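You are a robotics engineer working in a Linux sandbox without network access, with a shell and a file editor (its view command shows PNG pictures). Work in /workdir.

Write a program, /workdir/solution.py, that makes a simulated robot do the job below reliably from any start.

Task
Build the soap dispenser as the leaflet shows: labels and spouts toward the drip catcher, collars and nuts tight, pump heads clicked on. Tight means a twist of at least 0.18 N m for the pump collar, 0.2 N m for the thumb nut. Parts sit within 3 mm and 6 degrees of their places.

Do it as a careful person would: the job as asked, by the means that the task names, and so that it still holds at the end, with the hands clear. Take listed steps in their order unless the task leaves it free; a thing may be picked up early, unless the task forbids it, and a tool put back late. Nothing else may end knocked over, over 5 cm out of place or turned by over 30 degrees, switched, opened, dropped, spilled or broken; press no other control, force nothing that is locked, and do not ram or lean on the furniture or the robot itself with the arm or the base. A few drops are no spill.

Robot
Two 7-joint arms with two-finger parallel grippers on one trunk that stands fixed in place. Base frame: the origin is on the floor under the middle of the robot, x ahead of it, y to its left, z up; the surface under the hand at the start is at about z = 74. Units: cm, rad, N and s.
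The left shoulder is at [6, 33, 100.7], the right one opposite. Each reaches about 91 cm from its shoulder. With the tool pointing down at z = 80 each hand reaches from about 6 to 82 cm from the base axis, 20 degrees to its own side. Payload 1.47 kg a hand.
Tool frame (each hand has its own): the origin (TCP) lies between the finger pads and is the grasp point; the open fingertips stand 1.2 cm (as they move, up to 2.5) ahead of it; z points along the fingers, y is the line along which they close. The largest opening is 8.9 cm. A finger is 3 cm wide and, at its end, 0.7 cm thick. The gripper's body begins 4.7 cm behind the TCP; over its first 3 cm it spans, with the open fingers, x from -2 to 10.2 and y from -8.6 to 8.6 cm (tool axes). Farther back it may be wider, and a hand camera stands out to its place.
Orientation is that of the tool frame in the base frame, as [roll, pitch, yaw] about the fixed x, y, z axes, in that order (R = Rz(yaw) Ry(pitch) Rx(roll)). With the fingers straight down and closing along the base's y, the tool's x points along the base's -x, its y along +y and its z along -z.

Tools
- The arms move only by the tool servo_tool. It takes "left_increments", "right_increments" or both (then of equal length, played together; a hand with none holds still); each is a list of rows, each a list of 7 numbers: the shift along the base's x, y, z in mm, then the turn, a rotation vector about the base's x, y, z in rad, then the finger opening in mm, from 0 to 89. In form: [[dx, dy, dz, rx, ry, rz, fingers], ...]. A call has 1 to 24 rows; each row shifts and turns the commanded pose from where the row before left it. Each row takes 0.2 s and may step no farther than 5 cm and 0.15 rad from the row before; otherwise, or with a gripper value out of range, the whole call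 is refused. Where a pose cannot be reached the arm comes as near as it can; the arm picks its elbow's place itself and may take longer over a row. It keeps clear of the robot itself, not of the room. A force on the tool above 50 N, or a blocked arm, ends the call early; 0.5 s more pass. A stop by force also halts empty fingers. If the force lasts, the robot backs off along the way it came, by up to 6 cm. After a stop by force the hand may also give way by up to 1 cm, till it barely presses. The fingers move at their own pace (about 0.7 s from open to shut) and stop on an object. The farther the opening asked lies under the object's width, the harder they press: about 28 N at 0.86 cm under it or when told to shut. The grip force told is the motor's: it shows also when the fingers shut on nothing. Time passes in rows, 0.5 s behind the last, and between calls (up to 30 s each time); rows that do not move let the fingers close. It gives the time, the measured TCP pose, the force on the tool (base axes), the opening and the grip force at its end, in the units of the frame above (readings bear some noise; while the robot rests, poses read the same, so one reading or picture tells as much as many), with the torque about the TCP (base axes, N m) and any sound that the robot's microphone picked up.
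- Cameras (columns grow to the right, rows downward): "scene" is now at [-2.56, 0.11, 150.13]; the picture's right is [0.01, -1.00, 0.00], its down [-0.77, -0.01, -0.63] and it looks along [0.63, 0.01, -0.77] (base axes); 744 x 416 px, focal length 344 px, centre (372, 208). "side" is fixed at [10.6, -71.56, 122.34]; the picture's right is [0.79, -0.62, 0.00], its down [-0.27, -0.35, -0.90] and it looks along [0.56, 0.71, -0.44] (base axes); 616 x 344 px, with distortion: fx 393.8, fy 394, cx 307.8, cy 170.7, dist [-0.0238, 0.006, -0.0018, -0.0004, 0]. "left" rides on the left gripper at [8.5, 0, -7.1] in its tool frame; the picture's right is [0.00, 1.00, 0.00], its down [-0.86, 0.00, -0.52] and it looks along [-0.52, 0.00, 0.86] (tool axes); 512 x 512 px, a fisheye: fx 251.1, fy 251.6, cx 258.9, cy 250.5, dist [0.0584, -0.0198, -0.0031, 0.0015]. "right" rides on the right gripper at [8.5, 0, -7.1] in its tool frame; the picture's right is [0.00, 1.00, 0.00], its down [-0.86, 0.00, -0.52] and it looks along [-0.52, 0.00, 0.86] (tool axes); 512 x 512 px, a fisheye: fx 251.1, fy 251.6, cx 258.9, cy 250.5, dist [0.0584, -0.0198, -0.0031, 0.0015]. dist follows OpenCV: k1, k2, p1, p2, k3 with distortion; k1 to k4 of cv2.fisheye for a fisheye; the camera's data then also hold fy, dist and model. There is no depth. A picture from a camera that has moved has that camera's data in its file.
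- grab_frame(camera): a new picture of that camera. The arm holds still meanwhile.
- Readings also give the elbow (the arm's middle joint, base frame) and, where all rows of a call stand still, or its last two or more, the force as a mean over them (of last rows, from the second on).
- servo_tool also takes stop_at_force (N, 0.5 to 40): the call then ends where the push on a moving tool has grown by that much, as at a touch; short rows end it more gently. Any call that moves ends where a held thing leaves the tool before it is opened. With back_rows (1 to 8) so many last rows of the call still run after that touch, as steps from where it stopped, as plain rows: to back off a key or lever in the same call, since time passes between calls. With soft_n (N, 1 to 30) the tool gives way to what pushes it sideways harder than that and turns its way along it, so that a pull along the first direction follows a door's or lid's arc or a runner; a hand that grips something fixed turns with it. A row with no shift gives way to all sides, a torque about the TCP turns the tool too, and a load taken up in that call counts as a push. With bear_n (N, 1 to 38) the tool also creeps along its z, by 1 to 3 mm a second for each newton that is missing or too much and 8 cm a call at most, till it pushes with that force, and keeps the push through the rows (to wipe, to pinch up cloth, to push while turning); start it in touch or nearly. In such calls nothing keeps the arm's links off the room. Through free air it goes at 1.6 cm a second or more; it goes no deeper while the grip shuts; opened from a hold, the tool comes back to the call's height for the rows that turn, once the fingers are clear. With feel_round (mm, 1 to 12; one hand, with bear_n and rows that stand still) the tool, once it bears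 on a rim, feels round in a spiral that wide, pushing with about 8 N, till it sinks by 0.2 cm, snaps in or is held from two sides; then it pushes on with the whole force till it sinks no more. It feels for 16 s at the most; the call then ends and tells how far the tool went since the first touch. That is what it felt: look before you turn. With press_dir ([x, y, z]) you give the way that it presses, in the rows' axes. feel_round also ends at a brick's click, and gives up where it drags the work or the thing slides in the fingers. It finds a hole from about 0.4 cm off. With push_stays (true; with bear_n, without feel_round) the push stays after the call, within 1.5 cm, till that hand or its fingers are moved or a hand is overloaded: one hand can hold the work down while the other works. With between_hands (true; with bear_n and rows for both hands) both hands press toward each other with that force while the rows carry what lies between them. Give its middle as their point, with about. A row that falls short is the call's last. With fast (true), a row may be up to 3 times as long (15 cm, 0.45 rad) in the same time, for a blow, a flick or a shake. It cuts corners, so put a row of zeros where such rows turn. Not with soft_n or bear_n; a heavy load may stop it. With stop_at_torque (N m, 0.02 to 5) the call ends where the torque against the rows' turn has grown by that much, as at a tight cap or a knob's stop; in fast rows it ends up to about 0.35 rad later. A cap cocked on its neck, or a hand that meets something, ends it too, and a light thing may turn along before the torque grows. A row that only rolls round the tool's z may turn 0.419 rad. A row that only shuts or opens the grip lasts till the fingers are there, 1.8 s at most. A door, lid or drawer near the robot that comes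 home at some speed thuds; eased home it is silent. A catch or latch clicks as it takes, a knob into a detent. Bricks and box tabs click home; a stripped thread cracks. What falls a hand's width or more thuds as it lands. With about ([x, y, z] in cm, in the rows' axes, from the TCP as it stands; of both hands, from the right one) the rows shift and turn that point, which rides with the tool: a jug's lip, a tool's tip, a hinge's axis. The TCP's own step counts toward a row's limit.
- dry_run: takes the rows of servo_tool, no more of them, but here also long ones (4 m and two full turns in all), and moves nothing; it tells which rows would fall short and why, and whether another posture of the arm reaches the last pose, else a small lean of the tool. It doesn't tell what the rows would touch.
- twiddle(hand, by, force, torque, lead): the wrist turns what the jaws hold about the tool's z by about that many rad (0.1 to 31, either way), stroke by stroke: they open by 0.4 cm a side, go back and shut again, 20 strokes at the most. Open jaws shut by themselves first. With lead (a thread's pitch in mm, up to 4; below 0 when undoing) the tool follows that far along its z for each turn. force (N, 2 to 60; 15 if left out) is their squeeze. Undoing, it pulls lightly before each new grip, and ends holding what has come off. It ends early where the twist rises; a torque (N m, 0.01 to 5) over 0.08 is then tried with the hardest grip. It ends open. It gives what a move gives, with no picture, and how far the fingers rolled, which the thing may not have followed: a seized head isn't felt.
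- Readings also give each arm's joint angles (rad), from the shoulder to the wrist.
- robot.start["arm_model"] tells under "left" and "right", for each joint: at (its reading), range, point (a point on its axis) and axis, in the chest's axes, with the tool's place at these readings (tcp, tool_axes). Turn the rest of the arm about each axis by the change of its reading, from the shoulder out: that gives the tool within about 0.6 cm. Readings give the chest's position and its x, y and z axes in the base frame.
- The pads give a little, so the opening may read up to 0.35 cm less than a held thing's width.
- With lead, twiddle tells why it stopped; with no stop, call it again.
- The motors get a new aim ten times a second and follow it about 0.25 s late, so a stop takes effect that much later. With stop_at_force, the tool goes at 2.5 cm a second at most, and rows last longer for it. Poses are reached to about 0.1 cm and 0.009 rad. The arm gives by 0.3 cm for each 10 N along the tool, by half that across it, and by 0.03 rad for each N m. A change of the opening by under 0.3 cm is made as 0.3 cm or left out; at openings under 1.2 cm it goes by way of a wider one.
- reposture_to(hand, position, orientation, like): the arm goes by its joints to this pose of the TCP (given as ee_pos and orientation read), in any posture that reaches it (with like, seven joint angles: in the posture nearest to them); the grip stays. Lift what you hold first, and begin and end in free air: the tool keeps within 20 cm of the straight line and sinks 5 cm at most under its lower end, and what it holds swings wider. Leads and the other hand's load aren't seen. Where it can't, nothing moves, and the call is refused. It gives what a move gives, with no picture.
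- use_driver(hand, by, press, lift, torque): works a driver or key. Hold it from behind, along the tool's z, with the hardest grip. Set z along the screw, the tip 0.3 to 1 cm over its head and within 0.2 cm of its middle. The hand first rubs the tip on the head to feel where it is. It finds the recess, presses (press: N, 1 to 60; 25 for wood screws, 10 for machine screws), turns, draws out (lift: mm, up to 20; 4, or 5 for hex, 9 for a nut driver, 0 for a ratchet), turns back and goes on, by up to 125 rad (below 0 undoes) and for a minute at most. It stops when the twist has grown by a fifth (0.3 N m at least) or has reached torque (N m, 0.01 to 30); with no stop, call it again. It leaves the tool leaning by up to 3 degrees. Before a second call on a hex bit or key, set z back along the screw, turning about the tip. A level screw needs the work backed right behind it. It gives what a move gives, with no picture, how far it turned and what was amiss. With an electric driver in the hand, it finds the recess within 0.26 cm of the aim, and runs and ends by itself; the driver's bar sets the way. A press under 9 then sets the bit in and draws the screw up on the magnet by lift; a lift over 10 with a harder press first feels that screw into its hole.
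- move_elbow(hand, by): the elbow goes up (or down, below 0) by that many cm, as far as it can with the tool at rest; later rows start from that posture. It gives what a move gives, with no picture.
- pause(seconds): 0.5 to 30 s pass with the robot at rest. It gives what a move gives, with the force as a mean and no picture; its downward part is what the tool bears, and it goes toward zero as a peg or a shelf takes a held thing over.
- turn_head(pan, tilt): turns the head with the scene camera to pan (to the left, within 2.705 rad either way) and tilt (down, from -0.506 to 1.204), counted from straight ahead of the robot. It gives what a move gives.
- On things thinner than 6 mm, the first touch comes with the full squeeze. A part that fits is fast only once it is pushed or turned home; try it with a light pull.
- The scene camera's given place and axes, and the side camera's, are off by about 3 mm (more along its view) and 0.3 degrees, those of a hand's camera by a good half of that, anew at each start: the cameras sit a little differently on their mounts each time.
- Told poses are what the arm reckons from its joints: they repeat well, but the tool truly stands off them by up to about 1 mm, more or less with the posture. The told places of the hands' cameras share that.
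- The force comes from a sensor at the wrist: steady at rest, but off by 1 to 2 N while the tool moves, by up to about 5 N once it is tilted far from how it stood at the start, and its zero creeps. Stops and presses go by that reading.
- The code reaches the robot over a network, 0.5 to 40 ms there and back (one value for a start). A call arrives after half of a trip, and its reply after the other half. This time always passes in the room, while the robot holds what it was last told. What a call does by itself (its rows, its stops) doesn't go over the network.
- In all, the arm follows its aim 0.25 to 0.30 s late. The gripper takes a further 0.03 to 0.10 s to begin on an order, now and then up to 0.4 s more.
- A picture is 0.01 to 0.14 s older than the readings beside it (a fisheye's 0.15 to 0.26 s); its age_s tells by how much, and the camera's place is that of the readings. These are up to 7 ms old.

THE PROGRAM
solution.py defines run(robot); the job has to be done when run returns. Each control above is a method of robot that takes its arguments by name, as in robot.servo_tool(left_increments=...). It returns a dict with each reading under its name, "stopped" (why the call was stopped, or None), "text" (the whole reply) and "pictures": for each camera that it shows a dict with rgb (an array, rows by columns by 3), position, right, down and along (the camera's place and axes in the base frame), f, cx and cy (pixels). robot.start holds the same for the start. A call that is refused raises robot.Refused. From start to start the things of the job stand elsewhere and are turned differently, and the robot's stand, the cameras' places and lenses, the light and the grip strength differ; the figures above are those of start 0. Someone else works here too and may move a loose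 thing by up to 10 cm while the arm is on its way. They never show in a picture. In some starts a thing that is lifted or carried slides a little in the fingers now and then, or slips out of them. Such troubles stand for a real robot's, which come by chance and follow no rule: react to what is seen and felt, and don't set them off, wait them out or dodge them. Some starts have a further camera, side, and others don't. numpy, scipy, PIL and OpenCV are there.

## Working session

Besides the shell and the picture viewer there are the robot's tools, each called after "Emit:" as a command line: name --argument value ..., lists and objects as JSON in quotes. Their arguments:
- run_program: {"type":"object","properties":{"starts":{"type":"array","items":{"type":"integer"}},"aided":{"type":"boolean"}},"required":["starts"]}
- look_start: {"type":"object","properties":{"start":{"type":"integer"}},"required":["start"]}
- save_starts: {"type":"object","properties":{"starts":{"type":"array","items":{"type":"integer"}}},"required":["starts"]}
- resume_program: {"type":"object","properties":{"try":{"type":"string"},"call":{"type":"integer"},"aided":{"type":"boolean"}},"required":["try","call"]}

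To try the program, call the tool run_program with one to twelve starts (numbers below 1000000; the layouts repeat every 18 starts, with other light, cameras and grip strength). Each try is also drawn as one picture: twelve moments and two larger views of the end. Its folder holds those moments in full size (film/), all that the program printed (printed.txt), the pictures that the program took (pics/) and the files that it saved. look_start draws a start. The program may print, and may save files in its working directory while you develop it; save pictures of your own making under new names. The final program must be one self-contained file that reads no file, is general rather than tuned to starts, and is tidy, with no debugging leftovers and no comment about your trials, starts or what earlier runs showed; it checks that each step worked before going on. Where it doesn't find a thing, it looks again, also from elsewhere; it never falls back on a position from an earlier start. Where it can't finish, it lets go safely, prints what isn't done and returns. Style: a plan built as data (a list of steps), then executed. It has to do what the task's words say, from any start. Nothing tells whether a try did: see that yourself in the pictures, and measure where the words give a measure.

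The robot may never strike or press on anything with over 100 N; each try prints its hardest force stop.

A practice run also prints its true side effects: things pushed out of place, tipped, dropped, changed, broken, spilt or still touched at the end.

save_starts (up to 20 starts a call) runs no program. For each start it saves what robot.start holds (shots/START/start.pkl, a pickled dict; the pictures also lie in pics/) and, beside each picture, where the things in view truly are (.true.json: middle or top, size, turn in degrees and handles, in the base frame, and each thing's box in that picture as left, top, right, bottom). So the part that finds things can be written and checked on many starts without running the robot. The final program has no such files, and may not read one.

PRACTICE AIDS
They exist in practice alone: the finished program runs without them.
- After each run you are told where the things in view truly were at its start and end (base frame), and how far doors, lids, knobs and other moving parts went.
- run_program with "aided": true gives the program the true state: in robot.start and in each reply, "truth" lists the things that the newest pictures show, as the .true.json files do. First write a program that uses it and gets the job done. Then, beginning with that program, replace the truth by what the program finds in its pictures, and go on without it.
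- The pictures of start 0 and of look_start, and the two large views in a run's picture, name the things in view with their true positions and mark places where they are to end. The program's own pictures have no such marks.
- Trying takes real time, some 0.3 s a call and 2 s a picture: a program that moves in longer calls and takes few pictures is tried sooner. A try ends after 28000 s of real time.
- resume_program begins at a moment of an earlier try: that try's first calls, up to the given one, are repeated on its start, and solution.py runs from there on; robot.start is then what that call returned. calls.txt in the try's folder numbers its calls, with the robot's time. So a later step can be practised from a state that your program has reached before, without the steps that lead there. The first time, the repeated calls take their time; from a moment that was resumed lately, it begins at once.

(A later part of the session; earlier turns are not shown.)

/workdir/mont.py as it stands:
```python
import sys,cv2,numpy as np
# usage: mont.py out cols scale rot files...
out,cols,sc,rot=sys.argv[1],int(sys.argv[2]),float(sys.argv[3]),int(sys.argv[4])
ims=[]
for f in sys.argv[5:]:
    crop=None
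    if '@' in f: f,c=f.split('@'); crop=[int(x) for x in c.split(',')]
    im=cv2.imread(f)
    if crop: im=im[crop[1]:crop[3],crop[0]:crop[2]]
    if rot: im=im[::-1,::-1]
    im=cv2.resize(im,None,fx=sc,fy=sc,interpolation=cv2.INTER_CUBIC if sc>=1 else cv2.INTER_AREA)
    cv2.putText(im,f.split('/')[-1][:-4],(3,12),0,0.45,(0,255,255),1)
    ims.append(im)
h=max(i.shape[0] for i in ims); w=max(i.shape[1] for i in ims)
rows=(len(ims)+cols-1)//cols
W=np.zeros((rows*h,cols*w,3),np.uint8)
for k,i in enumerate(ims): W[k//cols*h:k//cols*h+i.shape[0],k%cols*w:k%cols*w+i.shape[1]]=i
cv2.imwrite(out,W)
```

Emit:
resume_program --try "006_start0" --call 112 --aided true

```text
start 0: the program ran to its end; ended at 437 s after 65 calls; force stops 0; side effects: none; picture: runs/007_start0/film.png
truly, at the start (base frame, cm): shampoo bottle middle [80.2, 10.4, 79.5], turned 24.0 degrees; pump tube middle [76.1, -29.1, 81.3], turned 56.0 degrees; conditioner bottle middle [71.3, 22.7, 79.5], turned 49.0 degrees; pump tube middle [73.0, -33.7, 81.3], turned 56.0 degrees; body wash bottle middle [47.8, -1.3, 79.5], turned 4.0 degrees; pump tube middle [69.9, -38.2, 81.3], turned 56.0 degrees; lock bar middle [59.1, 32.4, 74.4], turned -90.0 degrees; drip catcher middle [43.5, 22.2, 74.8], turned -63.0 degrees; pump collar middle [58.3, -21.5, 75.2], turned 92.0 degrees; pump head middle [49.3, -21.9, 75.4], turned -88.0 degrees; pump collar middle [58.6, -27.9, 75.2], turned 92.0 degrees; pump head middle [49.6, -28.3, 75.4], turned -88.0 degrees; pump collar middle [58.8, -34.3, 75.2], turned 92.0 degrees; pump head middle [49.8, -34.7, 75.4], turned -88.0 degrees; thumb nut middle [58.0, -40.0, 75.1], turned 92.0 degrees; thumb nut middle [50.0, -40.4, 75.1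], turned 92.0 degrees
truly, at the end (base frame, cm): shampoo bottle middle [70.0, 7.0, 80.7], turned -89.0 degrees; pump tube middle [70.0, 7.1, 83.4], turned 87.0 degrees; conditioner bottle middle [70.1, 0.1, 80.7], turned -90.0 degrees; pump tube middle [70.0, 0.1, 83.4], turned 99.0 degrees; body wash bottle middle [70.0, -8.0, 81.7], turned -89.0 degrees; pump tube middle [70.0, -8.9, 84.3], turned 82.0 degrees; lock bar middle [59.1, 32.4, 74.4], turned -90.0 degrees; drip catcher middle [63.8, -0.1, 76.0], turned -90.0 degrees; pump collar middle [70.0, 7.0, 85.9], turned 105.0 degrees; pump head middle [49.3, -21.9, 75.4], turned -88.0 degrees; pump collar middle [70.1, 0.1, 85.9], turned 101.0 degrees; pump head middle [49.6, -28.3, 75.4], turned -88.0 degrees; pump collar middle [70.0, -9.7, 86.6], turned 94.0 degrees; pump head middle [49.8, -34.7, 75.4], turned -88.0 degrees; thumb nut middle [58.0, -40.0, 75.1], turned 92.0 degrees; thumb nut middle [50.0, -40.4, 75.1], turned 92.0 degrees
led: 9.739 | strokes: 6 | stopped: the twist at the wrist rose to the torque asked for
   TRUE pump collar [70.0, -7.0, 85.9] 95.0 0 [85.0, 86.7]
262.3 r p 69.95,-7.05,92.71 yaw 2.2 lean 7.3,3 F 0.4,0,-2.6 T 0,0.06,0 w 0.81 g 28.3 
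268.5 r p 58.4,-27.84,77.29 yaw -0.2 lean 8.9,0.2 F 0.2,-0.3,0.3 T 0.05,0.03,0 w 3.19 g 27.8 
272.3 r p 69.98,-0.12,93.88 yaw 27.2 lean 8.1,4.2 F 0.2,0,0.2 T 0.01,0.04,0 w 3.19 g 28.3 
   TRUE pump collar [70.1, 0.0, 91.9] 119.0 0 [91.0, 92.7]
275.4 r p 69.95,-0.04,88.9 yaw 27.2 lean 8,4.1 F -0.6,-0.8,0.8 T 0.01,0.06,0.01 w 3.19 g 27.9 stopped in row 2 (right hand): force
   TRUE pump collar [70.1, 0.1, 86.9] 119.0 0 [86.0, 87.7]
   TRUE pump collar [70.0, 0.0, 86.5] 118.0 0 [85.6, 87.3]
margin [69.928 -0.037 88.35 ] 0.51
280.2 r p 69.91,-0.11,88.34 yaw 27.1 lean 2.4,0.9 F 0.2,0.1,0.2 T -0.01,0.02,0 w 4.53 g 0.0 
297.3 r p 69.6,-0.09,88.4 yaw -24.8 lean 2.6,1.2 F 0.1,0,0 T 0,0.02,0 w 4.84 g 0.0 fingers rolled: 3.002 | strokes: 3
   TRUE pump collar [70.0, 0.0, 86.4] -54.0 0 [85.5, 87.2]
346.2 r p 69.49,-0.14,88.91 yaw 8.2 lean 3.3,1.4 F 0.1,0,0.1 T -0.01,0.01,-0.01 w 4.87 g 0.1 fingers rolled: 9.721 | strokes: 6 | stopped: the twist at the wrist rose to the torque asked for
   TRUE pump collar [70.1, 0.1, 85.9] 101.0 0 [85.0, 86.7]
347.8 r p 69.46,-0.15,93.92 yaw 8.5 lean 7.2,3.5 F 0.4,-0.1,0.4 T 0.02,0.07,0 w 4.5 g 0.1 
353.8 r p 58.08,-21.48,77.45 yaw -0.2 lean 18.2,0.2 F 0.7,-0.3,0.5 T 0.03,0.13,0.01 w 3.19 g 27.9 
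357.6 r p 69.71,6.84,94.07 yaw 31.9 lean 15.4,9.5 F 0.2,-0.2,0.5 T 0.02,0.04,0.01 w 3.19 g 28.2 
   TRUE pump collar [69.9, 7.0, 91.9] 123.0 0 [91.1, 92.8]
360.7 r p 69.75,6.84,88.66 yaw 31.8 lean 15.3,9.6 F 0.9,-0.3,1.5 T 0.08,0.12,0.01 w 3.19 g 27.8 stopped in row 2 (right hand): force
   TRUE pump collar [70.0, 7.0, 86.5] 123.0 0 [85.6, 87.4]
   TRUE pump collar [70.0, 7.0, 86.5] 123.0 0 [85.6, 87.3]
370.5 l p 69.96,6.99,88.33 yaw -21.9 lean 0.1,0 F 0.1,0.3,0 T -0.04,0.01,0.01 w 4.53 g 0.1 
387.2 l p 70.03,7.04,88.24 yaw -73.8 lean -0,-0.1 F -0.3,0.3,0.2 T -0.04,-0.06,0 w 4.87 g 0.1 fingers rolled: 3.002 | strokes: 3
   TRUE pump collar [70.0, 7.0, 86.4] -48.0 0 [85.5, 87.2]
435.5 l p 70.02,7,87.72 yaw -45.0 lean 0.3,0.3 F -0.1,0.2,-0.4 T -0.04,-0.01,0 w 4.93 g 0.1 fingers rolled: 9.826 | strokes: 6 | stopped: the twist at the wrist rose to the torque asked for
   TRUE pump collar [70.0, 7.0, 85.9] 105.0 0 [85.0, 86.7]
437.1 l p 69.99,7.06,92.73 yaw -45.0 lean 7.5,-2.9 F 0.2,0.4,0.1 T -0.07,0.02,0 w 4.53 g 0.1
```

```bash
cd /workdir; d=$(ls -d runs/* | tail -1); echo $d; cat $d/printed.txt | cut -c1-400; tail -1 $d/calls.txt; cd $d; python3 ../../mont.py ../../v/a.png 7 1.05 0 $(for f in col1?.png col2?.png col0?.png ; do echo $f@130,170,390,430; done)
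```

```text
runs/007_start0
188.2 r p 58.77,-34.36,77.14 yaw -0.2 lean -0.2,0 F 0,-0.2,0.1 T 0.03,0,-0.01 w 3.19 g 27.4 
margin [70.    -7.    93.751] 0.9
192.0 r p 69.96,-6.98,93.75 yaw 22.2 lean 0,0.2 F 0.1,0,0.1 T 0,0.02,-0.01 w 3.19 g 28.0 
   TRUE pump collar [70.0, -6.9, 91.9] 114.0 0 [91.0, 92.7]
195.2 r p 70.02,-7,88.4 yaw 22.2 lean 0.1,0.1 F -0.1,0.3,0.6 T -0.06,-0.03,0 w 3.19 g 28.2 stopped in row 2 (right hand): force
   TRUE pump collar [70.0, -6.9, 86.5] 114.0 0 [85.6, 87.4]
212.2 r p 70.03,-7,88.28 yaw -29.7 lean 0.1,-0.1 F -0.2,-0.2,0.1 T 0.03,-0.02,0 w 4.84 g 0.1 fingers rolled: 3.002 | strokes: 3
   TRUE pump collar [70.0, -7.0, 86.4] -57.0 0 [85.5, 87.2]
260.7 r p 70.02,-7.03,87.81 yaw 2.2 lean 0.5,-0.2 F 0.1,0.2,0.1 T -0.03,0.01,0 w 4.84 g 0.0 fingers rolled: 9.739 | strokes: 6 | stopped: the twist at the wrist rose to the torque asked for
   TRUE pump collar [70.0, -7.0, 85.9] 95.0 0 [85.0, 86.7]
262.3 r p 69.95,-7.05,92.71 yaw 2.2 lean 7.3,3 F 0.4,0,-2.6 T 0,0.06,0 w 0.81 g 28.3 
268.5 r p 58.4,-27.84,77.29 yaw -0.2 lean 8.9,0.2 F 0.2,-0.3,0.3 T 0.05,0.03,0 w 3.19 g 27.8 
272.3 r p 69.98,-0.12,93.88 yaw 27.2 lean 8.1,4.2 F 0.2,0,0.2 T 0.01,0.04,0 w 3.19 g 28.3 
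   TRUE pump collar [70.1, 0.0, 91.9] 119.0 0 [91.0, 92.7]
275.4 r p 69.95,-0.04,88.9 yaw 27.2 lean 8,4.1 F -0.6,-0.8,0.8 T 0.01,0.06,0.01 w 3.19 g 27.9 stopped in row 2 (right hand): force
   TRUE pump collar [70.1, 0.1, 86.9] 119.0 0 [86.0, 87.7]
   TRUE pump collar [70.0, 0.0, 86.5] 118.0 0 [85.6, 87.3]
margin [69.928 -0.037 88.35 ] 0.51
280.2 r p 69.91,-0.11,88.34 yaw 27.1 lean 2.4,0.9 F 0.2,0.1,0.2 T -0.01,0.02,0 w 4.53 g 0.0 
297.3 r p 69.6,-0.09,88.4 yaw -24.8 lean 2.6,1.2 F 0.1,0,0 T 0,0.02,0 w 4.84 g 0.0 fingers rolled: 3.002 | strokes: 3
   TRUE pump collar [70.0, 0.0, 86.4] -54.0 0 [85.5, 87.2]
346.2 r p 69.49,-0.14,88.91 yaw 8.2 lean 3.3,1.4 F 0.1,0,0.1 T -0.01,0.01,-0.01 w 4.87 g 0.1 fingers rolled: 9.721 | strokes: 6 | stopped: the twist at the wrist rose to the torque asked for
   TRUE pump collar [70.1, 0.1, 85.9] 101.0 0 [85.0, 86.7]
347.8 r p 69.46,-0.15,93.92 yaw 8.5 lean 7.2,3.5 F 0.4,-0.1,0.4 T 0.02,0.07,0 w 4.5 g 0.1 
353.8 r p 58.08,-21.48,77.45 yaw -0.2 lean 18.2,0.2 F 0.7,-0.3,0.5 T 0.03,0.13,0.01 w 3.19 g 27.9 
357.6 r p 69.71,6.84,94.07 yaw 31.9 lean 15.4,9.5 F 0.2,-0.2,0.5 T 0.02,0.04,0.01 w 3.19 g 28.2 
   TRUE pump collar [69.9, 7.0, 91.9] 123.0 0 [91.1, 92.8]
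360.7 r p 69.75,6.84,88.66 yaw 31.8 lean 15.3,9.6 F 0.9,-0.3,1.5 T 0.08,0.12,0.01 w 3.19 g 27.8 stopped in row 2 (right hand): force
   TRUE pump collar [70.0, 7.0, 86.5] 123.0 0 [85.6, 87.4]
   TRUE pump collar [70.0, 7.0, 86.5] 123.0 0 [85.6, 87.3]
370.5 l p 69.96,6.99,88.33 yaw -21.9 lean 0.1,0 F 0.1,0.3,0 T -0.04,0.01,0.01 w 4.53 g 0.1 
387.2 l p 70.03,7.04,88.24 yaw -73.8 lean -0,-0.1 F -0.3,0.3,0.2 T -0.04,-0.06,0 w 4.87 g 0.1 fingers rolled: 3.002 | strokes: 3
   TRUE pump collar [70.0, 7.0, 86.4] -48.0 0 [85.5, 87.2]
435.5 l p 70.02,7,87.72 yaw -45.0 lean 0.3,0.3 F -0.1,0.2,-0.4 T -0.04,-0.01,0 w 4.93 g 0.1 fingers rolled: 9.826 | strokes: 6 | stopped: the twist at the wrist rose to the torque asked for
   TRUE pump collar [70.0, 7.0, 85.9] 105.0 0 [85.0, 86.7]
437.1 l p 69.99,7.06,92.73 yaw -45.0 lean 7.5,-2.9 F 0.2,0.4,0.1 T -0.07,0.02,0 w 4.53 g 0.1 
177 437.2 s grab_frame
```

View /workdir/v/a.png

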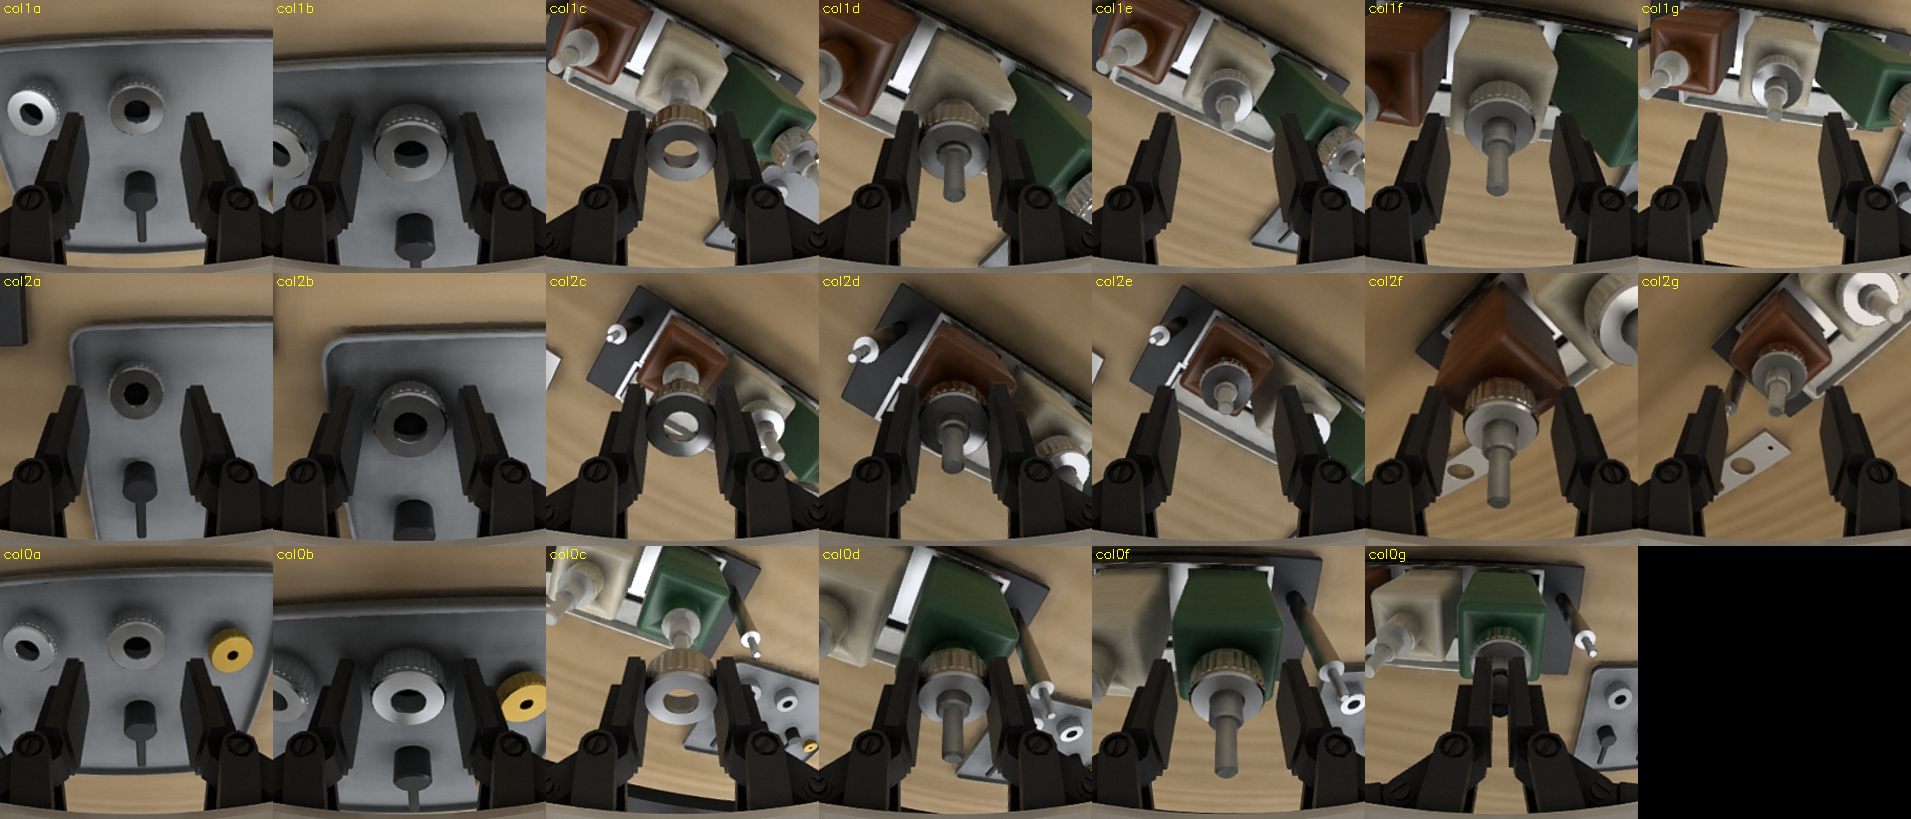

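```bash
cd /workdir; ls; cat lib0.py; cat solution.py | tail -80
```

```text
cal3.pkl
camtool.py
edgefit.py
lib0.py
m2.py
m_base.py
mont.py
pics
pr.sh
runs
shots
solution.py
start0
tab.py
v
import numpy as np, cv2, math, pickle
from scipy.spatial.transform import Rotation as Rot
np.set_printoptions(precision=3,suppress=True)
def rpy(o): return Rot.from_euler('xyz', o).as_matrix()
def to_rpy(R): return Rot.from_matrix(R).as_euler('xyz')
def Rz(a): return Rot.from_rotvec([0,0,a]).as_matrix()
def Ry(a): return Rot.from_rotvec([0,a,0]).as_matrix()
def Rx(a): return Rot.from_rotvec([a,0,0]).as_matrix()
DOWN=np.diag([1.,-1,-1])
D=math.radians
def down(yaw=0,tilt=0):
    "camera side toward yaw (deg); fingers lean toward the camera side by tilt"
    return Rz(D(yaw))@Ry(-D(tilt))@DOWN

class Bot:
    def __init__(s,robot):
        s.r=robot; s.last=dict(robot.start); s.grip={h:min(89,s.last[h+'_grip_width']*10) for h in('left','right')}
    def up(s,rep,show=False,h=None):
        s.last.update(rep)
        if show or rep.get('stopped'): s.say(rep,h)
        return rep
    def say(s,rep,h):
        o='left' if h=='right' else 'right'
        print(' | '.join(l.replace(h+'_','') for l in rep['text'].split('\n') if not l.startswith((o,'chest','head',h+'_elbow'))))
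    def pos(s,h): return np.array(s.last[h+'_ee_pos'],float)
    def R(s,h): return rpy(s.last[h+'_orientation'])
    def rows(s,h,rows,show=False,**kw):
        rows=[[float(x) for x in r] for r in rows]
        s.grip[h]=rows[-1][6]
        while rows:
            rep=s.up(s.r.servo_tool(**{h+'_increments':rows[:24]},**kw),show,h); rows=rows[24:]
            if rep['stopped']: break
        return rep
    def move(s,h,p=None,R=None,g=None,step=4.0,turn=0.14,show=False,still=0,w=None,**kw):
        p0,R0=s.pos(h),s.R(h)
        p=p0 if p is None else np.array(p,float); R=R0 if R is None else R
        if g is not None: s.grip[h]=g
        d=p-p0
        if w is None: w=Rot.from_matrix(R@R0.T).as_rotvec()
        w=np.array(w,float)
        n=max(1,int(math.ceil(max(np.linalg.norm(d)/step,np.linalg.norm(w)/turn))))
        rows=[[*(d*10/n),*(w/n),s.grip[h]]]*n+[[0]*6+[s.grip[h]]]*still
        return s.rows(h,rows,show,**kw)
    def snap(s,cam,name):
        rep=s.r.grab_frame(camera=cam)
        p=rep['pictures'][cam]
        pickle.dump({'pic':p,'truth':rep.get('truth'),'state':{k:v for k,v in s.last.items() if k not in('pictures','truth')}},open(name+'.pkl','wb'))
        cv2.imwrite(name+'.png',p['rgb'][:,:,::-1])
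        s.truth=rep.get('truth')
        return p
    def view(s,h,p,R,name):
        s.move(h,p,R,still=3,show=True); return s.snap(h,name)

SH={'left':np.array([6,33,100.7]),'right':np.array([6,-33,100.7])}
def margin(h,p,R):
    z=R[:,2]; d=np.array(p)-24.68*z-SH[h]; a=d@z; r=np.linalg.norm(d-a*z)
    return 64.89-math.hypot(a,r-7.6)
def tip(w): return 1.2+math.sqrt(5.5**2-(w/2-.9)**2)-4.204
def lean_R(yaw,lean=(0,0)):
    return Rot.from_rotvec([lean[1],-lean[0],0]).as_matrix()@Rz(yaw)@DOWN
def tilted(yaw,tilt): return (D(yaw),D(tilt)*np.array([math.cos(D(yaw)),math.sin(D(yaw))]))
def split(R):
    z=R[:,2]; a=math.acos(max(-1,min(1,-z[2]))); n=math.hypot(z[0],z[1])+1e-12; lean=a*z[:2]/n
    F=Rot.from_rotvec([lean[1],-lean[0],0]).as_matrix().T@R
    return math.atan2(F[1,0],F[0,0]),lean
def attitude(b,h):
    yaw,lean=split(b.R(h)); d=b.pos(h)-SH[h]
    guess=math.atan2(d[1],d[0])+(1 if h=='left' else -1)*b.last[h+'_joint angles'][6]
    return yaw+2*math.pi*round((guess-yaw)/(2*math.pi)),lean
def go(b,h,*way,g=None,still=0,step=4.0,show=True,**kw):
    p=b.pos(h); yaw,lean=attitude(b,h); rows=[]; R=lean_R(yaw,lean)
    if g is not None: b.grip[h]=g
    for w in way:
        q=np.array(w[0],float); y2,l2=w[1] if len(w)>1 else (yaw,lean)
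        m=margin(h,q,lean_R(y2,l2))
        if m<1: print('margin',q,round(m,2))
        n=max(1,math.ceil(max(np.linalg.norm(q-p)/step,math.hypot(y2-yaw,np.linalg.norm(l2-lean))/0.14)))
        for i in range(1,n+1):
            R2=lean_R(yaw+(y2-yaw)*i/n,lean+(l2-lean)*i/n)
            rows.append([*((q-p)*10/n),*Rot.from_matrix(R2@R.T).as_rotvec(),b.grip[h]]); R=R2
        p,yaw,lean=q,y2,l2
    rows+=[[0]*6+[b.grip[h]]]*still
    return b.rows(h,rows,show,**kw)
def grip(b,h,g): return b.rows(h,[[0]*6+[g]]*2,True)
def tr(b,name,cam='scene'):
    rep=b.r.grab_frame(camera=cam); T=[t for t in rep['truth'] if name in t['name']]
    for t in T: print('   TRUE',{k:v for k,v in t.items() if k!='size'})
    return T
from scipy.optimize import least_squares
def fk(m,q):
    R=np.eye(3);t=np.zeros(3);pts=[]
    for i in range(7):
        p=np.array(m['point'][i]);a=np.array(m['axis'][i]);a=a/np.linalg.norm(a)
        pts.append(R@p+t)
        Ri=Rot.from_rotvec(a*(q[i]-m['at'][i])).as_matrix()
        t=R@(p-Ri@p)+t;R=R@Ri
    c=np.array([0,0,100.7])
    return R@np.array(m['tcp'])+t+c,R@np.array(m['tool_axes']).T,np.array(pts)+c
def swivel(h,pts):
    u=pts[4]-pts[0]; u/=np.linalg.norm(u); e=pts[3]-pts[0]
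    up=np.array([0,0,1.])-u[2]*u; up/=np.linalg.norm(up); out=np.cross(up,u)*(1 if h=='left' else -1)
    return math.atan2(e@out,e@up)
def ik(m,h,p,R,sw=0.5):
    def res(q):
        a,B,pts=fk(m,q)
        return np.r_[a-p,20*Rot.from_matrix(B@R.T).as_rotvec(),10*(swivel(h,pts)-sw)]
    lo,hi=np.array(m['range']).T; lo=lo.copy(); lo[1]=0.05; lo[3]=0.45
    r=least_squares(res,[-0.5,0.6,0.8,1.6,0,1.1,0],bounds=(lo,hi))
    return r.x,r.cost
def home(b,h,p,att,sw=0.5):
    R=lean_R(*att); q,c=ik(b.r.start['arm_model'][h],h,np.array(p,float),R,sw); print('ik',q,c)
    return b.up(b.r.reposture_to(hand=h,position=[float(x) for x in p],orientation=to_rpy(R).tolist(),like=q.tolist()),True,h)
def _say(s,rep,h):
    o='left' if h=='right' else 'right'
    sw=swivel(h,fk(s.r.start['arm_model'][h],s.last[h+'_joint angles'])[2])
    print(' | '.join(l.replace(h+'_','') for l in rep['text'].split('\n') if not l.startswith((o,'chest','head',h+'_elbow',h+' joints allow'))),f'sw {math.degrees(sw):.0f}')
Bot.say=_say
def az(h,p): return math.degrees(math.atan2(p[1]-SH[h][1],p[0]-SH[h][0]))
def _say(s,rep,h):
    o='left' if h=='right' else 'right'; L=s.last
    skip=(o,'chest','head',h+'_',h+' joints allow','clock','stops so far')
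    f=lambda v:','.join(f'{x:g}' for x in v)
    yaw,lean=split(s.R(h))
    print(f"{L['clock']} {h[0]} p {f(L[h+'_ee_pos'])} yaw {math.degrees(yaw):.1f} lean {f(np.degrees(lean).round(1))} F {f(L[h+'_ft_force'])} T {f(L[h+'_torque'])} w {L[h+'_grip_width']} g {L[h+'_grip_force']}",
       ' | '.join(l.replace('the force on the tool changed by as much as was asked; the commanded pose now lies on the row\'s line, as far along as the tool got','force') for l in rep['text'].split('\n') if not l.startswith(skip)))
Bot.say=_say
def tr(b,name,cam='scene',near=None):
    rep=b.r.grab_frame(camera=cam); T=[t for t in rep['truth'] if name in t['name']]
    if near is not None: T=sorted(T,key=lambda t:np.hypot(t['centre'][0]-near[0],t['centre'][1]-near[1]))[:1]
    for t in T: print('   TRUE',t['name'],t['centre'],t['yaw'],t['tilt'],t['foot_top_z'])
    return T
def tcp(xy,z,yaw,tilt,w=2.5,s=None):
    Rm=lean_R(*tilted(yaw,tilt)); s=-0.75*min(1,tilt/25) if s is None else s
    return np.array([*xy,z])-Rm@np.array([s,0,tip(w)])
        n=max(1,math.ceil(max(np.linalg.norm(q-p)/step,math.hypot(y2-yaw,np.linalg.norm(l2-lean))/0.14)))
        for i in range(1,n+1):
            R2=lean_R(yaw+(y2-yaw)*i/n,lean+(l2-lean)*i/n)
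            rows.append([*((q-p)*10/n),*Rot.from_matrix(R2@R.T).as_rotvec(),b.grip[h]]); R=R2
        p,yaw,lean=q,y2,l2
    rows+=[[0]*6+[b.grip[h]]]*still
    return b.rows(h,rows,show,**kw)
def grip(b,h,g): return b.rows(h,[[0]*6+[g]]*2,True)
def tr(b,name,cam='scene'):
    rep=b.r.grab_frame(camera=cam); T=[t for t in rep['truth'] if name in t['name']]
    for t in T: print('   TRUE',{k:v for k,v in t.items() if k!='size'})
    return T
from scipy.optimize import least_squares
def fk(m,q):
    R=np.eye(3);t=np.zeros(3);pts=[]
    for i in range(7):
        p=np.array(m['point'][i]);a=np.array(m['axis'][i]);a=a/np.linalg.norm(a)
        pts.append(R@p+t)
        Ri=Rot.from_rotvec(a*(q[i]-m['at'][i])).as_matrix()
        t=R@(p-Ri@p)+t;R=R@Ri
    c=np.array([0,0,100.7])
    return R@np.array(m['tcp'])+t+c,R@np.array(m['tool_axes']).T,np.array(pts)+c
def swivel(h,pts):
    u=pts[4]-pts[0]; u/=np.linalg.norm(u); e=pts[3]-pts[0]
    up=np.array([0,0,1.])-u[2]*u; up/=np.linalg.norm(up); out=np.cross(up,u)*(1 if h=='left' else -1)
    return math.atan2(e@out,e@up)
def ik(m,h,p,R,sw=0.5):
    def res(q):
        a,B,pts=fk(m,q)
        return np.r_[a-p,20*Rot.from_matrix(B@R.T).as_rotvec(),10*(swivel(h,pts)-sw)]
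    lo,hi=np.array(m['range']).T; lo=lo.copy(); lo[1]=0.05; lo[3]=0.45
    r=least_squares(res,[-0.5,0.6,0.8,1.6,0,1.1,0],bounds=(lo,hi))
    return r.x,r.cost
def home(b,h,p,att,sw=0.5):
    R=lean_R(*att); q,c=ik(b.r.start['arm_model'][h],h,np.array(p,float),R,sw); print('ik',q,c)
    return b.up(b.r.reposture_to(hand=h,position=[float(x) for x in p],orientation=to_rpy(R).tolist(),like=q.tolist()),True,h)
def _say(s,rep,h):
    o='left' if h=='right' else 'right'
    sw=swivel(h,fk(s.r.start['arm_model'][h],s.last[h+'_joint angles'])[2])
    print(' | '.join(l.replace(h+'_','') for l in rep['text'].split('\n') if not l.startswith((o,'chest','head',h+'_elbow',h+' joints allow'))),f'sw {math.degrees(sw):.0f}')
Bot.say=_say
def az(h,p): return math.degrees(math.atan2(p[1]-SH[h][1],p[0]-SH[h][0]))
def _say(s,rep,h):
    o='left' if h=='right' else 'right'; L=s.last
    skip=(o,'chest','head',h+'_',h+' joints allow','clock','stops so far')
    f=lambda v:','.join(f'{x:g}' for x in v)
    yaw,lean=split(s.R(h))
    print(f"{L['clock']} {h[0]} p {f(L[h+'_ee_pos'])} yaw {math.degrees(yaw):.1f} lean {f(np.degrees(lean).round(1))} F {f(L[h+'_ft_force'])} T {f(L[h+'_torque'])} w {L[h+'_grip_width']} g {L[h+'_grip_force']}",
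       ' | '.join(l.replace('the force on the tool changed by as much as was asked; the commanded pose now lies on the row\'s line, as far along as the tool got','force') for l in rep['text'].split('\n') if not l.startswith(skip)))
Bot.say=_say
def tr(b,name,cam='scene',near=None):
    rep=b.r.grab_frame(camera=cam); T=[t for t in rep['truth'] if name in t['name']]
    if near is not None: T=sorted(T,key=lambda t:np.hypot(t['centre'][0]-near[0],t['centre'][1]-near[1]))[:1]
    for t in T: print('   TRUE',t['name'],t['centre'],t['yaw'],t['tilt'],t['foot_top_z'])
    return T
def tcp(xy,z,yaw,tilt,w=2.5,s=None):
    Rm=lean_R(*tilted(yaw,tilt)); s=-0.75*min(1,tilt/25) if s is None else s
    return np.array([*xy,z])-Rm@np.array([s,0,tip(w)])
def run(robot):
    b=Bot(robot); L,R='left','right'; q=dict(show=False)
    def tw(h,**k): return b.up(robot.twiddle(hand=h,**k),True,h)
    for k,(xy,y,t) in enumerate([((58.8,-34.3),-7,0),((58.6,-27.9),0,9),((58.3,-21.5),7,18)]):
        y0=0; y1=az(R,(70,y)); zz=74.7+0.9*math.sin(D(t))
        p=tcp(xy,zz,y0,t,3.2)
        go(b,R,([*b.pos(R)[:2]-[3,0],95],),([*p[:2],95],tilted(y0,t)),(p+[0,0,4],),g=45,still=3,**q); b.snap(R,f'col{k}a')
        go(b,R,(p,),still=3,**q);  b.snap(R,f'col{k}b')
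        grip(b,R,0)
        p=tcp((70,y),zz,y1,t,3.2)+[0,0,86.2-74.4]
        go(b,R,(b.pos(R)+[0,0,17],),(p+[0,0,4.8],tilted(y1,t)),still=3); b.snap(R,f'col{k}c'); tr(b,'collar',R,(70,y))
        go(b,R,(p+[0,0,-1.5],),stop_at_force=5); b.snap(R,f'col{k}d'); tr(b,'collar',R,(70,y))
        h=R
        if k:
            go(b,R,g=45,still=3,**q); go(b,R,(b.pos(R)+[0,0,5],),still=3,**q); b.snap(R,f'col{k}e'); T=tr(b,'collar',R,(70,y))[0]
            if k==2: go(b,R,([45,-40,100],tilted(0,20)),**q); h=L
            a=az(h,(70,y)); t=2.5 if k==1 else 0
            p=np.array([70,y,T['foot_top_z'][0]+0.9])-lean_R(*tilted(a,t))@[0,0,tip(3.2)-0.6]
            go(b,h,(p+[0,0,4],tilted(a,t+4)),(p,tilted(a,t)),g=45,still=2)
        tw(h,by=3,lead=3,torque=0.25); tr(b,'collar',h,(70,y))
        tw(h,by=25,lead=3,torque=0.25); tr(b,'collar',h,(70,y)); b.snap(h,f'col{k}f')
        go(b,h,(b.pos(h)+[0,0,5],(attitude(b,h)[0],tilted(az(h,(70,y)),8)[1])),still=3); b.snap(h,f'col{k}g')
```

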